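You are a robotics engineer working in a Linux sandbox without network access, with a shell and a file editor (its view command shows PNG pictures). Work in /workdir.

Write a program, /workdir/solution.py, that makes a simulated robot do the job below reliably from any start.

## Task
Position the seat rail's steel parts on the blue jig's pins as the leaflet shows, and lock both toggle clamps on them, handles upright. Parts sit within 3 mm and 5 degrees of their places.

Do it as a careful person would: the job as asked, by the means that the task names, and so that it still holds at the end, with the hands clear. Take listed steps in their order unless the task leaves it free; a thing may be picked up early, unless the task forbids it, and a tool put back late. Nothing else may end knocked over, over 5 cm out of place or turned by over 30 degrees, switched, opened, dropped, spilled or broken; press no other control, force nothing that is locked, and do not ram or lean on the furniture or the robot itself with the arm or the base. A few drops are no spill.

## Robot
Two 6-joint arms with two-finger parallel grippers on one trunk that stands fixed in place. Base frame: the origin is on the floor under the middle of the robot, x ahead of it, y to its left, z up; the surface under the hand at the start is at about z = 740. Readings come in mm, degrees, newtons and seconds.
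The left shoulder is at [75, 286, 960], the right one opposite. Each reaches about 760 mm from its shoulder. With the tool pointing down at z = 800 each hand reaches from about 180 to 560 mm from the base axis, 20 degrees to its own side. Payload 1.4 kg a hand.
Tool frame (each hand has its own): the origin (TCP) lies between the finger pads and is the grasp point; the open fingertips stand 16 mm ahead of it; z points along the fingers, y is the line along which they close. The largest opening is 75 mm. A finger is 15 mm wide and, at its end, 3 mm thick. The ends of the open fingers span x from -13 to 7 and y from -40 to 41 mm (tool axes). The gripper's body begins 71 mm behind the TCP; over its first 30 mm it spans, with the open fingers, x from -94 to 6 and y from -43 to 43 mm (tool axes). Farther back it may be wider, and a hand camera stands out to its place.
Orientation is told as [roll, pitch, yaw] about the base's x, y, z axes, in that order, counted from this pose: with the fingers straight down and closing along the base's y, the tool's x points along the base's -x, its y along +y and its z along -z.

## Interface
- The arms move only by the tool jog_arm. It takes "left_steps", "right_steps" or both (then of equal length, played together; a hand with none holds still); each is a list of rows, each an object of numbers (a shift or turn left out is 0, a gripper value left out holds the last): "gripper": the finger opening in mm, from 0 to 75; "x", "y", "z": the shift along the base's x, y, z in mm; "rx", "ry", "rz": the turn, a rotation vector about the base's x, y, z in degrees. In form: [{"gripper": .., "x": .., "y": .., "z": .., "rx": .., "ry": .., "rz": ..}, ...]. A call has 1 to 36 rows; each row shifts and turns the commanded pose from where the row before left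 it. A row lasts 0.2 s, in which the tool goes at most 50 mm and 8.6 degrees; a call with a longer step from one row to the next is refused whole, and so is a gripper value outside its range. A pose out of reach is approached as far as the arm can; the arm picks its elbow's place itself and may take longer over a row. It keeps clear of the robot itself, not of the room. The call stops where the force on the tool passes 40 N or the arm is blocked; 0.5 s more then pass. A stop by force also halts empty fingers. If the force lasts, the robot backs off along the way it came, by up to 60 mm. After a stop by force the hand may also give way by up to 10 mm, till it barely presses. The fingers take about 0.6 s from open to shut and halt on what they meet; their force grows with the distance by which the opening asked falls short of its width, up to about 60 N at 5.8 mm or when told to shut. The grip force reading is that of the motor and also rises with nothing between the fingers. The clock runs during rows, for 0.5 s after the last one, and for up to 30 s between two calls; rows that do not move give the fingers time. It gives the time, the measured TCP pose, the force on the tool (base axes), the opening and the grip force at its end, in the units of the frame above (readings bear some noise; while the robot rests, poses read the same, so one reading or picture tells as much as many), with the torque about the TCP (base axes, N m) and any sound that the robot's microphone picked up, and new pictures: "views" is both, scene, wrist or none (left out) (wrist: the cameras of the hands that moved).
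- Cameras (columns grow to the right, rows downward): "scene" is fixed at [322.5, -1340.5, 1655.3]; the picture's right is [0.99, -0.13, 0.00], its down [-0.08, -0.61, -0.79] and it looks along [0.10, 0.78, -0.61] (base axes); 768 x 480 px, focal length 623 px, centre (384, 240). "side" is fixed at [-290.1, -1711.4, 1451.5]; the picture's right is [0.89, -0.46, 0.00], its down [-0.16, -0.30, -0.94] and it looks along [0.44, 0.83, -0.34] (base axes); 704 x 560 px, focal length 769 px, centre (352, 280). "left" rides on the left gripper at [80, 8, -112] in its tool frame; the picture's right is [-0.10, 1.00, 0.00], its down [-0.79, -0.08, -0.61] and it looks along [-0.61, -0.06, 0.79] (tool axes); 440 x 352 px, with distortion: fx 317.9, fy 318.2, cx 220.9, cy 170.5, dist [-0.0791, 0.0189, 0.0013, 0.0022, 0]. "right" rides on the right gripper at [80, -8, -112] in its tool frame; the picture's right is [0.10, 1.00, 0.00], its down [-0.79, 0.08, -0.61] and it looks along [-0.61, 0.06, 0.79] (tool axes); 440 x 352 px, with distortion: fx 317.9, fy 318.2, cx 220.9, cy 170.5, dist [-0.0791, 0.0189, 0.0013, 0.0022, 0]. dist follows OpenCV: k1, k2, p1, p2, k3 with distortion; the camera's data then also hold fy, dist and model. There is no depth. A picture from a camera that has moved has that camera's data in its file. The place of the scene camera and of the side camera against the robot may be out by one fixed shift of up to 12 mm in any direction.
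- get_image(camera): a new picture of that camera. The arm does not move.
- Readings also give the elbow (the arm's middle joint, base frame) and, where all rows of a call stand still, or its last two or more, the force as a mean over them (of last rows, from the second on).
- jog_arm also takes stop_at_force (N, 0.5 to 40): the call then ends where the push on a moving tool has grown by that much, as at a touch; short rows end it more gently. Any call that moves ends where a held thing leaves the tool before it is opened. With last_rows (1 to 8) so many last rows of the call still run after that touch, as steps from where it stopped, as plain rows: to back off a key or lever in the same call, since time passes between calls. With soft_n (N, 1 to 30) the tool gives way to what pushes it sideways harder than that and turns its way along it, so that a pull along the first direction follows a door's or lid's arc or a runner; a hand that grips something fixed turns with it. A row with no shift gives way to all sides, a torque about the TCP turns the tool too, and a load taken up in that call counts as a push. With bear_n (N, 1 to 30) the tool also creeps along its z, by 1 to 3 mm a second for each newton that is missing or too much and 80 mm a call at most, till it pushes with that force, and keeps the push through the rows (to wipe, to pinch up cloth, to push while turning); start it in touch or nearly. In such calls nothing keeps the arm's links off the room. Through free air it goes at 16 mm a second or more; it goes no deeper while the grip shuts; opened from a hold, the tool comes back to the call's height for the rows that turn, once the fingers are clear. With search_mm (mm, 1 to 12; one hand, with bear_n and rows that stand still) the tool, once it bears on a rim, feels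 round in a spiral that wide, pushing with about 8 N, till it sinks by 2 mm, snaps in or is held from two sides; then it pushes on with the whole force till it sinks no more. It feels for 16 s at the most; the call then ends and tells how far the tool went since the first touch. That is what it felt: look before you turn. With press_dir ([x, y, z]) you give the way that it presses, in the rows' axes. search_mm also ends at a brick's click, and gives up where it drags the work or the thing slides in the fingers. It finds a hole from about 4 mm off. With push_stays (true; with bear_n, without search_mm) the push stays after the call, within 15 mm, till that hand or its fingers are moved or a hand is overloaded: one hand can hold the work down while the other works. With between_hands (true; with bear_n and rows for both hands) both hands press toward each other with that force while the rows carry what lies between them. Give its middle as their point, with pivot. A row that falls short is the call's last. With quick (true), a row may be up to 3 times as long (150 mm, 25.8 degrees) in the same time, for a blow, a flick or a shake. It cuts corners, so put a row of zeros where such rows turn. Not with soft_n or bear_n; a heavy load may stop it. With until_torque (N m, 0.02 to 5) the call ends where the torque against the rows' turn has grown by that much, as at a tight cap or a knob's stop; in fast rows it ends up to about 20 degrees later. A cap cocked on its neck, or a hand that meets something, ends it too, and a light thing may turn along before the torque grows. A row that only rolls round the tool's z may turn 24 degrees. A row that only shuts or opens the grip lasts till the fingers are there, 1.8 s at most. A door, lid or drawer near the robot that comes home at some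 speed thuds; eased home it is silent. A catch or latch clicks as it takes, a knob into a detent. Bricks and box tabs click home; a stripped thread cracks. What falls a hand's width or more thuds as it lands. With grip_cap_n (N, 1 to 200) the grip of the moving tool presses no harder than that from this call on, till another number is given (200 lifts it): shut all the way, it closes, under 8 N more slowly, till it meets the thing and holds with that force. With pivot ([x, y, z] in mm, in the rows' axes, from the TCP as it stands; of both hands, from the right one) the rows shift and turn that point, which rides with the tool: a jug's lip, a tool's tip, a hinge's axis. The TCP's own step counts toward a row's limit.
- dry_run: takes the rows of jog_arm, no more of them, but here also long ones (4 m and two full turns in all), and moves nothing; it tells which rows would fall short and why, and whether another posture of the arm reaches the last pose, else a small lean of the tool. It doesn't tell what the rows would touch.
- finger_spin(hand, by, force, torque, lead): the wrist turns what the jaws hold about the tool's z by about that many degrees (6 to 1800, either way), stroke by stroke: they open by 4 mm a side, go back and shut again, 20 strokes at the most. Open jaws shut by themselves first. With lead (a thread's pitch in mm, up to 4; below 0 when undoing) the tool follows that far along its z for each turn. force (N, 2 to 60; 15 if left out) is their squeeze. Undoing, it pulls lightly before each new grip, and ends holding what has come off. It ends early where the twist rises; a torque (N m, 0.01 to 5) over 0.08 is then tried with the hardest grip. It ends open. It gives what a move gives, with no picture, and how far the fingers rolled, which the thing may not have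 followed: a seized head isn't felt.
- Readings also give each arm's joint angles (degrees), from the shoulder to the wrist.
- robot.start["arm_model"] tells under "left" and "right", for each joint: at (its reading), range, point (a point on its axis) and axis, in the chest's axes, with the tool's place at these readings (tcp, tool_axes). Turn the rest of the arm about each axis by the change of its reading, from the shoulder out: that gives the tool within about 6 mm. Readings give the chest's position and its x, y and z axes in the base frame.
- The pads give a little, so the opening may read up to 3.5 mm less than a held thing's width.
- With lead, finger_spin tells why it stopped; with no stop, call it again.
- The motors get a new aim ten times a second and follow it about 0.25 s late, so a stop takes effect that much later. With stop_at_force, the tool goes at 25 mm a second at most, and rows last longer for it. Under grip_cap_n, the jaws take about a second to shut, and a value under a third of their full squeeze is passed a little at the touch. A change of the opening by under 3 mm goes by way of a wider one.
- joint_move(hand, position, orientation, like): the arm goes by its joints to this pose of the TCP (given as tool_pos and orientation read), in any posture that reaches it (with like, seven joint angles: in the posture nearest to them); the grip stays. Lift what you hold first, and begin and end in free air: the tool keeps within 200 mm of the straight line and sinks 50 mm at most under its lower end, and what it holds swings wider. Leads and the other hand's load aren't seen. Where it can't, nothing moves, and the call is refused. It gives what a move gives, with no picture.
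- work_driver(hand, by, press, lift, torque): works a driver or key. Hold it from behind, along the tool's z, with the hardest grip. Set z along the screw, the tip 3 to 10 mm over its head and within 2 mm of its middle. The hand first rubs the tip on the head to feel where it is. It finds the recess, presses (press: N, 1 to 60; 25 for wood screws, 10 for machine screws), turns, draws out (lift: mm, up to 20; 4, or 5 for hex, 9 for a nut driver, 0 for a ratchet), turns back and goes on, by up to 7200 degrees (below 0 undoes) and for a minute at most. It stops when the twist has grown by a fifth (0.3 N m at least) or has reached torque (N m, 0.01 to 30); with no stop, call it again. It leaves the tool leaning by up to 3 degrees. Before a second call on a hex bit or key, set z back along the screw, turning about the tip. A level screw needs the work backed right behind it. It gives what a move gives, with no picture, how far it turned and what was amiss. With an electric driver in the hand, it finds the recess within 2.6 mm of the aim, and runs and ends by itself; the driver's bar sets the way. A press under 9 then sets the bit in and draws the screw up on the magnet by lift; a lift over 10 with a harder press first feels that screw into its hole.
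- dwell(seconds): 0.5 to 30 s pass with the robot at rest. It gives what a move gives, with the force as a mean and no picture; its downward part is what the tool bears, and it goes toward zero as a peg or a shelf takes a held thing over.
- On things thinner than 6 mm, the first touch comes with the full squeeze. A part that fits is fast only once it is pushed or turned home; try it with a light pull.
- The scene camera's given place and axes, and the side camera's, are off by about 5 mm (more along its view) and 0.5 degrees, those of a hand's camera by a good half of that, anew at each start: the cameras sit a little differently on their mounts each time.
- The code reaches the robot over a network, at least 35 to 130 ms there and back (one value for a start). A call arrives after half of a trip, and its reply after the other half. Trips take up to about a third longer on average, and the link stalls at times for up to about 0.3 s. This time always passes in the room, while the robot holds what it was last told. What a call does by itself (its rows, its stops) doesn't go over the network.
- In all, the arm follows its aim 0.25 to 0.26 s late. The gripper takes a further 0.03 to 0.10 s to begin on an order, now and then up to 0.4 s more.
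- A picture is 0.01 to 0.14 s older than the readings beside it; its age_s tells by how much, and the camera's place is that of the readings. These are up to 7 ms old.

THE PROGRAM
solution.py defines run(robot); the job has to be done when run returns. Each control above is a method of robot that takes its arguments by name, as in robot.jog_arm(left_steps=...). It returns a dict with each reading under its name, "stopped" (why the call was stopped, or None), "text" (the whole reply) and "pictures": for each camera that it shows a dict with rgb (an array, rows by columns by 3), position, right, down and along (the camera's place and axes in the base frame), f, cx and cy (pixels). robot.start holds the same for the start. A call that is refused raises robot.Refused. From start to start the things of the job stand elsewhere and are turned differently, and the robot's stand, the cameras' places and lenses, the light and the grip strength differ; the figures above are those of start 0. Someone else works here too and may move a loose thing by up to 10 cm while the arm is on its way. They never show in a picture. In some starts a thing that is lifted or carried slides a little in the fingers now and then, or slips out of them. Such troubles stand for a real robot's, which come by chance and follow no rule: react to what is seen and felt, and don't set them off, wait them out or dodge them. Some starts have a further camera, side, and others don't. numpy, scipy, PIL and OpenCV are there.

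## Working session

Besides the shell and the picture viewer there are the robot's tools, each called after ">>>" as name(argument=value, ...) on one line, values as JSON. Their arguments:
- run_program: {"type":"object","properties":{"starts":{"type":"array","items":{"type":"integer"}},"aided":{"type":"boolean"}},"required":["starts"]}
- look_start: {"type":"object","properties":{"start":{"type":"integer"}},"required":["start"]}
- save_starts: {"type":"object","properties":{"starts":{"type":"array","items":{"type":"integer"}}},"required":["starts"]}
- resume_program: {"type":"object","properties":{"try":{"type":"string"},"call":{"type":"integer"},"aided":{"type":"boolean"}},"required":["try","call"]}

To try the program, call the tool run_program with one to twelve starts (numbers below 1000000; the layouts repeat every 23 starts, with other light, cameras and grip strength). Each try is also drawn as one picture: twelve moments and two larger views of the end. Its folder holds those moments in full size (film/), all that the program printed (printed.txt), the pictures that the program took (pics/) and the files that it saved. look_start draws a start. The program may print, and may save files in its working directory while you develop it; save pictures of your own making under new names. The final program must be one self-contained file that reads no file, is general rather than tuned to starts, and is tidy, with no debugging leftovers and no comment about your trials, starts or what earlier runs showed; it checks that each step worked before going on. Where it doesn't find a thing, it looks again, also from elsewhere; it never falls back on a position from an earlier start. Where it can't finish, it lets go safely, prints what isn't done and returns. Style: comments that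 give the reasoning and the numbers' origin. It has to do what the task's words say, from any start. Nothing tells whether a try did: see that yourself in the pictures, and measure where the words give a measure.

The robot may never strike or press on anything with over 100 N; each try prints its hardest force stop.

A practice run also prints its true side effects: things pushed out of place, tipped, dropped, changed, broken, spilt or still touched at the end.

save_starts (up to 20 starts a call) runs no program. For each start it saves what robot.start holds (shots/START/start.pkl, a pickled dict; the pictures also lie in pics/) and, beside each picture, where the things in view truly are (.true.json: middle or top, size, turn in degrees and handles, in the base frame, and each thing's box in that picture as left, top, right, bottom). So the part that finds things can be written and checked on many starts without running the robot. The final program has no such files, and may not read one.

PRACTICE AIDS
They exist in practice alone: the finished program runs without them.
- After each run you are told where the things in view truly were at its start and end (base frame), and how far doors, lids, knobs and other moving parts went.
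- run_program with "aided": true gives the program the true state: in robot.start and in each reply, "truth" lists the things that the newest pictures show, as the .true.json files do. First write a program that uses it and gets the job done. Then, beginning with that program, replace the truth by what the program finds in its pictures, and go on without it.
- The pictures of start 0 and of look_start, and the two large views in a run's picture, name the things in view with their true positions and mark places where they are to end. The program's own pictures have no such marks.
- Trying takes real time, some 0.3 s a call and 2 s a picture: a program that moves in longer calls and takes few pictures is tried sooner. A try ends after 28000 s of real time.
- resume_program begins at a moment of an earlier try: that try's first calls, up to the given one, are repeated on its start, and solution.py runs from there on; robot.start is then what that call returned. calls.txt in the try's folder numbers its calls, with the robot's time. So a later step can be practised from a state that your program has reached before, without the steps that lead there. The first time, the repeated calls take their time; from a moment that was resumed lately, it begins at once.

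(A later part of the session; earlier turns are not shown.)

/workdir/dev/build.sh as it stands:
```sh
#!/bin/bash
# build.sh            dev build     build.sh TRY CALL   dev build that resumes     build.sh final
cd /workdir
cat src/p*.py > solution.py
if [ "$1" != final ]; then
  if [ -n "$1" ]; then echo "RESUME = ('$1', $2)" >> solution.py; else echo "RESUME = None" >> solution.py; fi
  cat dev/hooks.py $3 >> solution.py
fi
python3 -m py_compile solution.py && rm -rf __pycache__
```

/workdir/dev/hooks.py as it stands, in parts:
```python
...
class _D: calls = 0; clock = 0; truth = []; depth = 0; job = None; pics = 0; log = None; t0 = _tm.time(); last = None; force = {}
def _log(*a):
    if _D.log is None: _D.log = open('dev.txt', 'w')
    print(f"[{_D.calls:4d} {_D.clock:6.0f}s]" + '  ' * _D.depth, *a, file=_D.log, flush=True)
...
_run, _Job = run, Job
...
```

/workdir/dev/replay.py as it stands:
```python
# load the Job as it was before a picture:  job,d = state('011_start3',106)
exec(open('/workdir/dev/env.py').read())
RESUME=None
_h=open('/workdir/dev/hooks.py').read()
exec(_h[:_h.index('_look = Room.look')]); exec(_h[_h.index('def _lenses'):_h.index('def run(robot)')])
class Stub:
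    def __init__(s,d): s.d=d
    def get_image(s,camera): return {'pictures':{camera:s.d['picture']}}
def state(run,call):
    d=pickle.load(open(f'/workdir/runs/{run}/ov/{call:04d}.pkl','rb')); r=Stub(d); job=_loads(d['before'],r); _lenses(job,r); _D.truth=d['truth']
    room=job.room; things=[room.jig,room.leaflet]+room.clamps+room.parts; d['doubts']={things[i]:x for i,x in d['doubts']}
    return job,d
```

View /workdir/runs/038_start56/film.png

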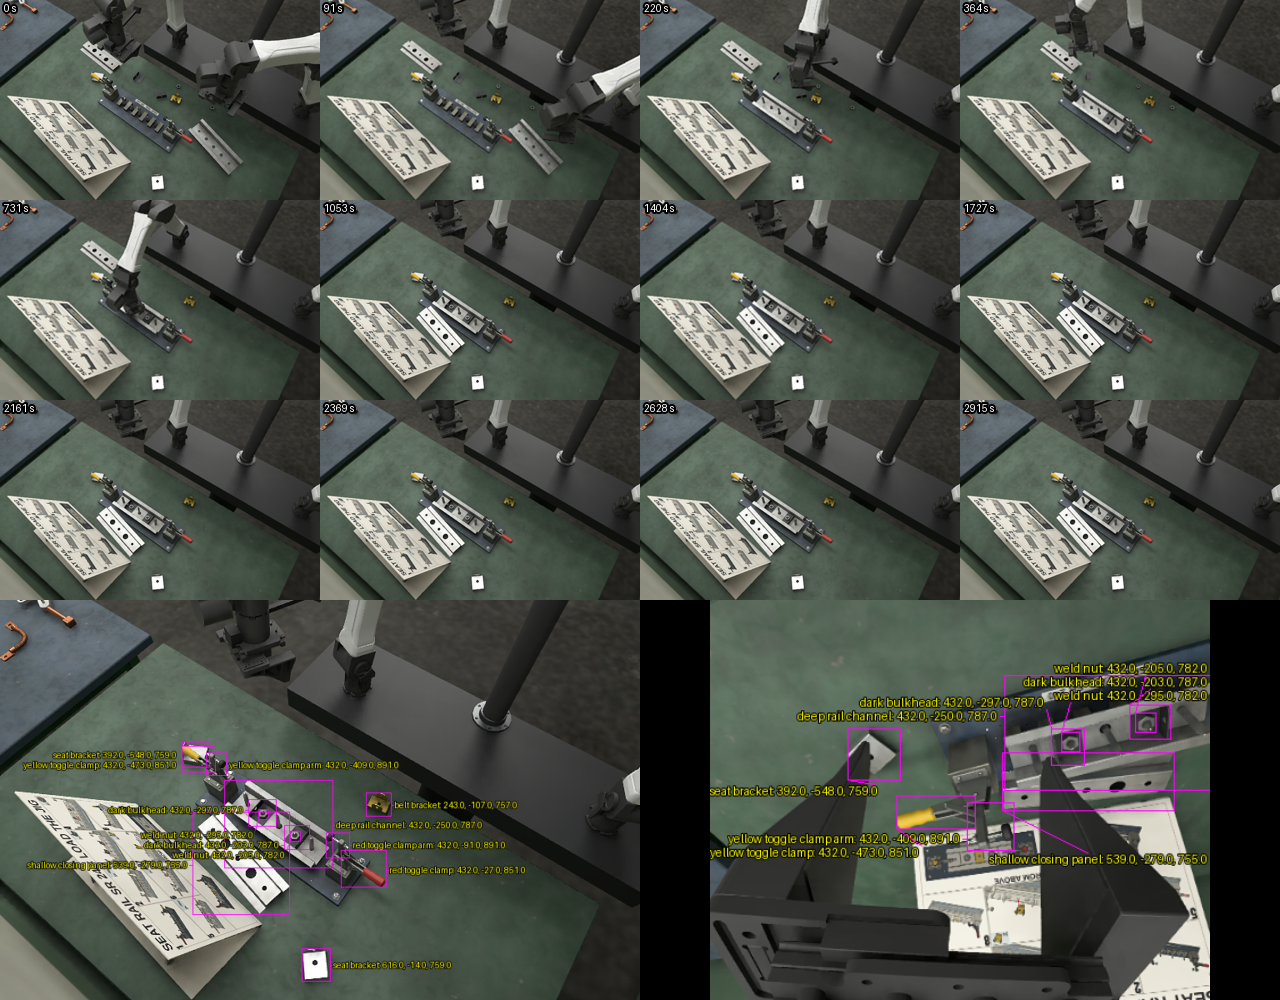

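View /workdir/runs/038_start54/film.png

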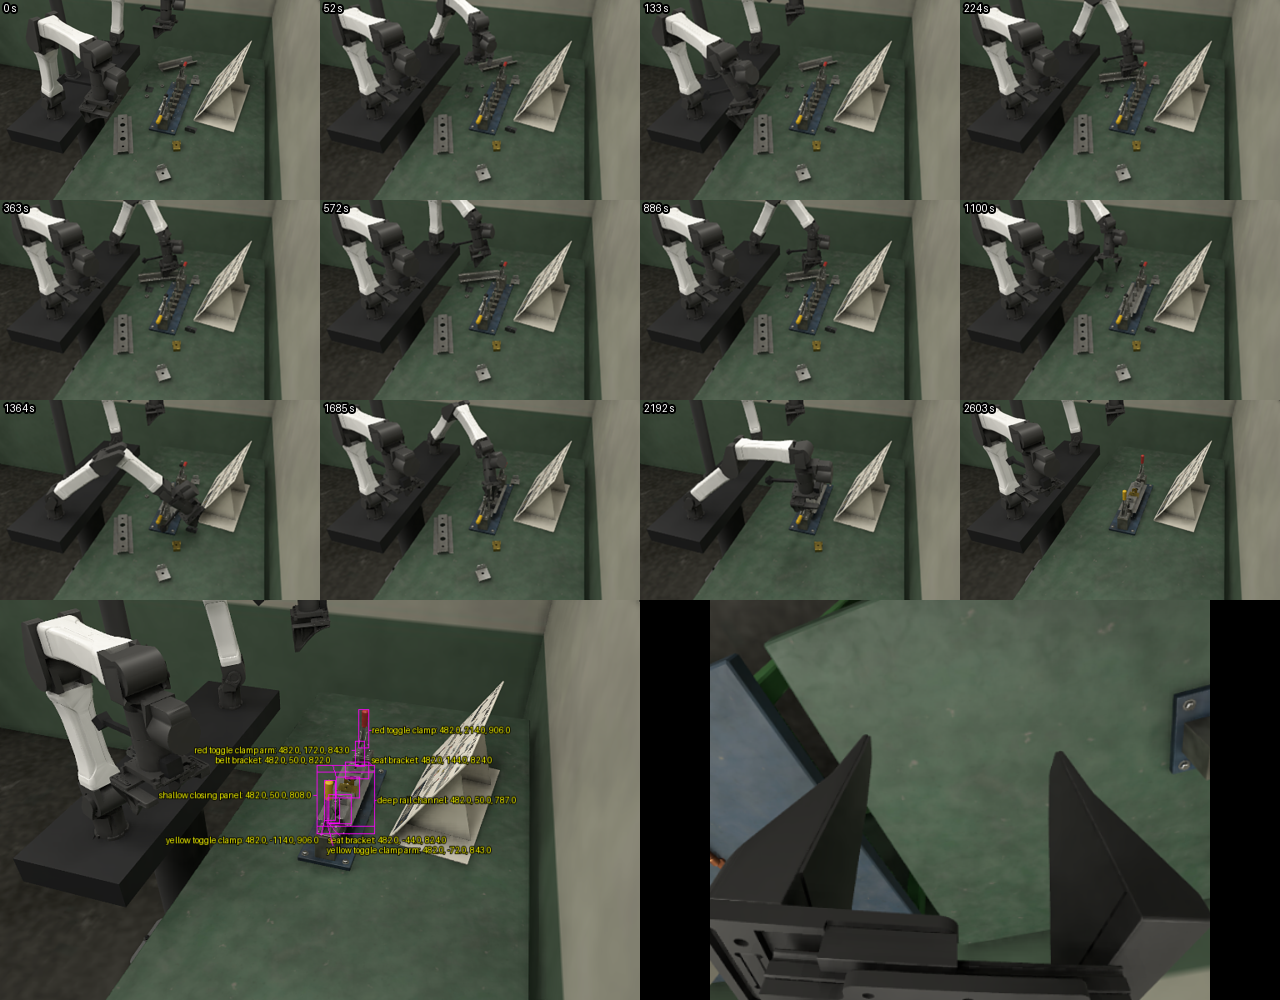

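```bash
cd /workdir; cat dev/hooks.py; ls runs/038_start54/pics | head -8; cat runs/038_start54/pics/$(ls runs/038_start54/pics | grep json | sed -n 8p)
```

```text
# ======================================================================= DEV HOOKS
import pickle as _pk, time as _tm, os as _os, traceback as _tb, io as _io, sys as _sys
np.set_printoptions(precision=1, suppress=True, linewidth=200)
_NAMES = {'deep rail channel': CHANNEL, 'shallow closing panel': PANEL, 'dark bulkhead': BULKHEAD, 'weld nut': NUT, 'seat bracket': SEAT, 'belt bracket': BELT}
class _D: calls = 0; clock = 0; truth = []; depth = 0; job = None; pics = 0; log = None; t0 = _tm.time(); last = None; force = {}
def _log(*a):
    if _D.log is None: _D.log = open('dev.txt', 'w')
    print(f"[{_D.calls:4d} {_D.clock:6.0f}s]" + '  ' * _D.depth, *a, file=_D.log, flush=True)
class _Robot:
    def __init__(s, r): s.r = r; s.start = r.start; s.Refused = r.Refused
    def __getattr__(s, n):
        f = getattr(s.r, n)
        def g(**k):
            rep = f(**k); _D.calls += 1; _D.clock = rep.get('clock', _D.clock); _D.last = rep
            if n == 'get_image':
                t = rep.get('truth'); _D.truth = (t.get('things', []) if isinstance(t, dict) else t) or []
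            if n != 'get_image' and (rep.get('stopped') or any(w in rep['text'] for w in ('reach', 'short', 'sound', 'heard', 'thud', 'click'))):
                _log('!!', rep.get('stopped'), '|', ' / '.join(l for l in rep['text'].split('\n') if not l.startswith(('left_', 'right_', 'chest', 'clock', 'stopped in')))[:400])
            return rep
        return g
def _desc(a):
    if isinstance(a, Thing): return a.kind.name
    if isinstance(a, Kind): return a.name
    if isinstance(a, str): return a
    if isinstance(a, Place): return f"{'jig' if a.jig else 'table'}{a.pose[:3,3]}@{math.degrees(math.atan2(a.pose[1,0],a.pose[0,0])):.0f}"
    if isinstance(a, Grip): return f"grip(w{a.pinch.width} pitch{-math.degrees(math.asin(a.pose[2,0])):.0f}" + ('' if np.allclose(a.pose, a.coming) else f" askew{untwist(inv(a.pose)@a.coming)[3:].round()} way{a.way}") + ')'
    if isinstance(a, (int, float)): return f"{a:.1f}"
    return ''
def _wrap(cls, name, after=None):
    f = getattr(cls, name)
    def g(s, *a, **k):
        if not after: _log(name, *filter(None, map(_desc, a)))
        _D.depth += 1; c = _tm.process_time(); n = _D.calls
        try: r = f(s, *a, **k)
        except Setback as e:
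            _D.depth -= 1; _log(name, 'SETBACK', e); raise
        _D.depth -= 1
        if after: _log(name, after(s, r, *a, **k), f"({_D.calls-n} calls, cpu {_tm.process_time()-c:.1f})")
        return r
    setattr(cls, name, g)
def _cl(room, c):
    return f" angle {room.angle(c, CLAMP_AXLES[room.clamps.index(c)]):.1f} true {[t['now'] for t in _D.truth if t['name'].endswith('clamp')]}"
def _err(room, part):
    T = room.place(part); c = [t for t in _D.truth if _NAMES.get(t['name']) is part.kind]
    if not c: return ''
    pts = carry(T, np.vstack(part.kind.body.solids)); m = carry(T, part.kind.body.middle)
    t = min(c, key=lambda t: np.linalg.norm(m - t['centre'])); per = 360 / len(part.kind.turns)
    dy = (math.degrees(math.atan2(T[1, 0], T[0, 0])) - (t['yaw'] - 90) + per / 2) % per - per / 2
    return f" e{m - t['centre']} {dy:.0f}d tilt{math.degrees(math.acos(min(1,T[2,2]))):.0f}/{t['tilt']}"
def _after_look(room, view, camera, doubts={}):
    k = 2 if camera in HANDS else 1
    im = (255 * (view.rgb / 255.) ** 0.7).astype(np.uint8); im[view.mask > 0] = im[view.mask > 0] * 0.8
    im = cv2.resize(im, None, fx=k, fy=k, interpolation=cv2.INTER_CUBIC); out = []
    for th in [room.jig, room.leaflet] + room.clamps + room.parts:
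        if not th.known: continue
        T = inv(room.belief.camera(camera)) @ room.place(th); tr = Trace(view, th.kind, T, room.blockers(camera, th))
        if len(tr.points):
            for u in (tr.at(T)[0] + .5) * k - .5: cv2.circle(im, tuple(np.rint(u * 16).astype(int)), 10, (255, 0, 0) if th.fit else (0, 255, 255), -1, cv2.LINE_AA, 4)
        if th.fit and (th.parent in HANDS or th in doubts or th is room.jig or (th in room.parts and th.parent is None and th.sightings < 2 and th.fit.share > .6)):
            out.append(f"{th.kind.name[:5]}{'*' if th.parent in HANDS else ''} q{th.fit.quality:.2f} sh{th.fit.share:.1f} s{th.fit.surprise:.0f}{'D' if th.fit.doubt is not None else ''}" + (_err(room, th) if th in room.parts else _cl(room, th) if th in room.clamps else ''))
        elif th in doubts: out.append(f"{th.kind.name[:5]} NOFIT")
    _os.makedirs('ov', exist_ok=True); cv2.imwrite(f'ov/{_D.calls:04d}.jpg', im[..., ::-1], [1, 88])
    _save(f'ov/{_D.calls:04d}.pkl', dict(before=_D.before, picture=_D.last['pictures'][camera], camera=camera, truth=_D.truth, doubts=[(([room.jig, room.leaflet] + room.clamps + room.parts).index(t), d) for t, d in doubts.items()]))
    return f"{camera}: " + '; '.join(out) + (f" missing {[t.kind.name[:4] for t in room.missing()]}" if room.missing() else '')
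_G = {k: v for k, v in globals().items() if isinstance(v, Kind)}
_CLS = {k: v for k, v in globals().items() if isinstance(v, type) and k[0] != '_'}
class _P(_pk.Pickler):
    def persistent_id(s, o):
        if isinstance(o, Kind): return next(k for k, v in _G.items() if v is o)
        if isinstance(o, _Robot): return 'robot'
        if isinstance(o, type) and _CLS.get(o.__name__) is o: return 'class ' + o.__name__
        if isinstance(o, View) and not hasattr(o, '_keep'): return 'none'
class _U(_pk.Unpickler):
    def persistent_load(s, i): return s.robot if i == 'robot' else None if i == 'none' else _CLS[i[6:]] if i.startswith('class ') else _G[i]
def _dumps(o):
    b = _io.BytesIO(); _P(b).dump(o); return b.getvalue()
def _loads(b, robot):
    u = _U(_io.BytesIO(b)); u.robot = robot; return u.load()
def _save(fn, o): open(fn, 'wb').write(_pk.dumps(o))
_look = Room.look
def _look2(s, *a, **k):
    _D.before = _dumps(_D.job); return _look(s, *a, **k)
Room.look = _look2
_wrap(Room, 'look', _after_look)
exec(open('/workdir/dev/wraps.py').read())
def _lenses(job, robot):
    job.room.lenses = {h: View(h, _pk.loads(open('/workdir/tmp/lens.pkl', 'rb').read())[h]) for h in HANDS}
    for v in job.room.lenses.values(): v.mask[300:] = 1; v.mask[200:, :110] = 1; v.mask[200:, 330:] = 1
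_run, _Job = run, Job
def run(robot):
    global Job
    robot = _Robot(robot); _os.makedirs('ov', exist_ok=True)
    if RESUME:
        d = _pk.load(open(f'/workdir/runs/{RESUME[0]}/ov/{RESUME[1]:04d}.pkl', 'rb')); _D.calls = RESUME[1] - 1
        job = _loads(d['before'], robot); _lenses(job, robot)
    else: job = _Job(robot)
    if 'experiment' in globals(): _D.job = job; return experiment(job, robot)
    _D.job = job; Job = lambda r: job; work = job.work
    def work2():
        try: work()
        except Exception: _log(_tb.format_exc()); print(_tb.format_exc()[-500:]); raise
    _Job.work = lambda s: work2()
    _run(robot)
    print(f"END calls {_D.calls} clock {_D.clock:.0f} cpu {_tm.process_time():.0f} real {_tm.time() - _D.t0:.0f}")
000_left.json
000_left.png
000_right.json
000_right.png
000_scene.json
000_scene.png
000_side.json
000_side.png
{"position": [279.8, -105.2, 1057.7], "right": [-0.9165, 0.3979, -0.0393], "down": [0.2311, 0.6072, 0.7602], "along": [0.3264, 0.6877, -0.6485], "f": 317.9, "cx": 220.9, "cy": 170.5, "fy": 318.2, "dist": [-0.0791, 0.0189, 0.0013, 0.0022, 0], "model": "radial", "age_s": 0.024}
```

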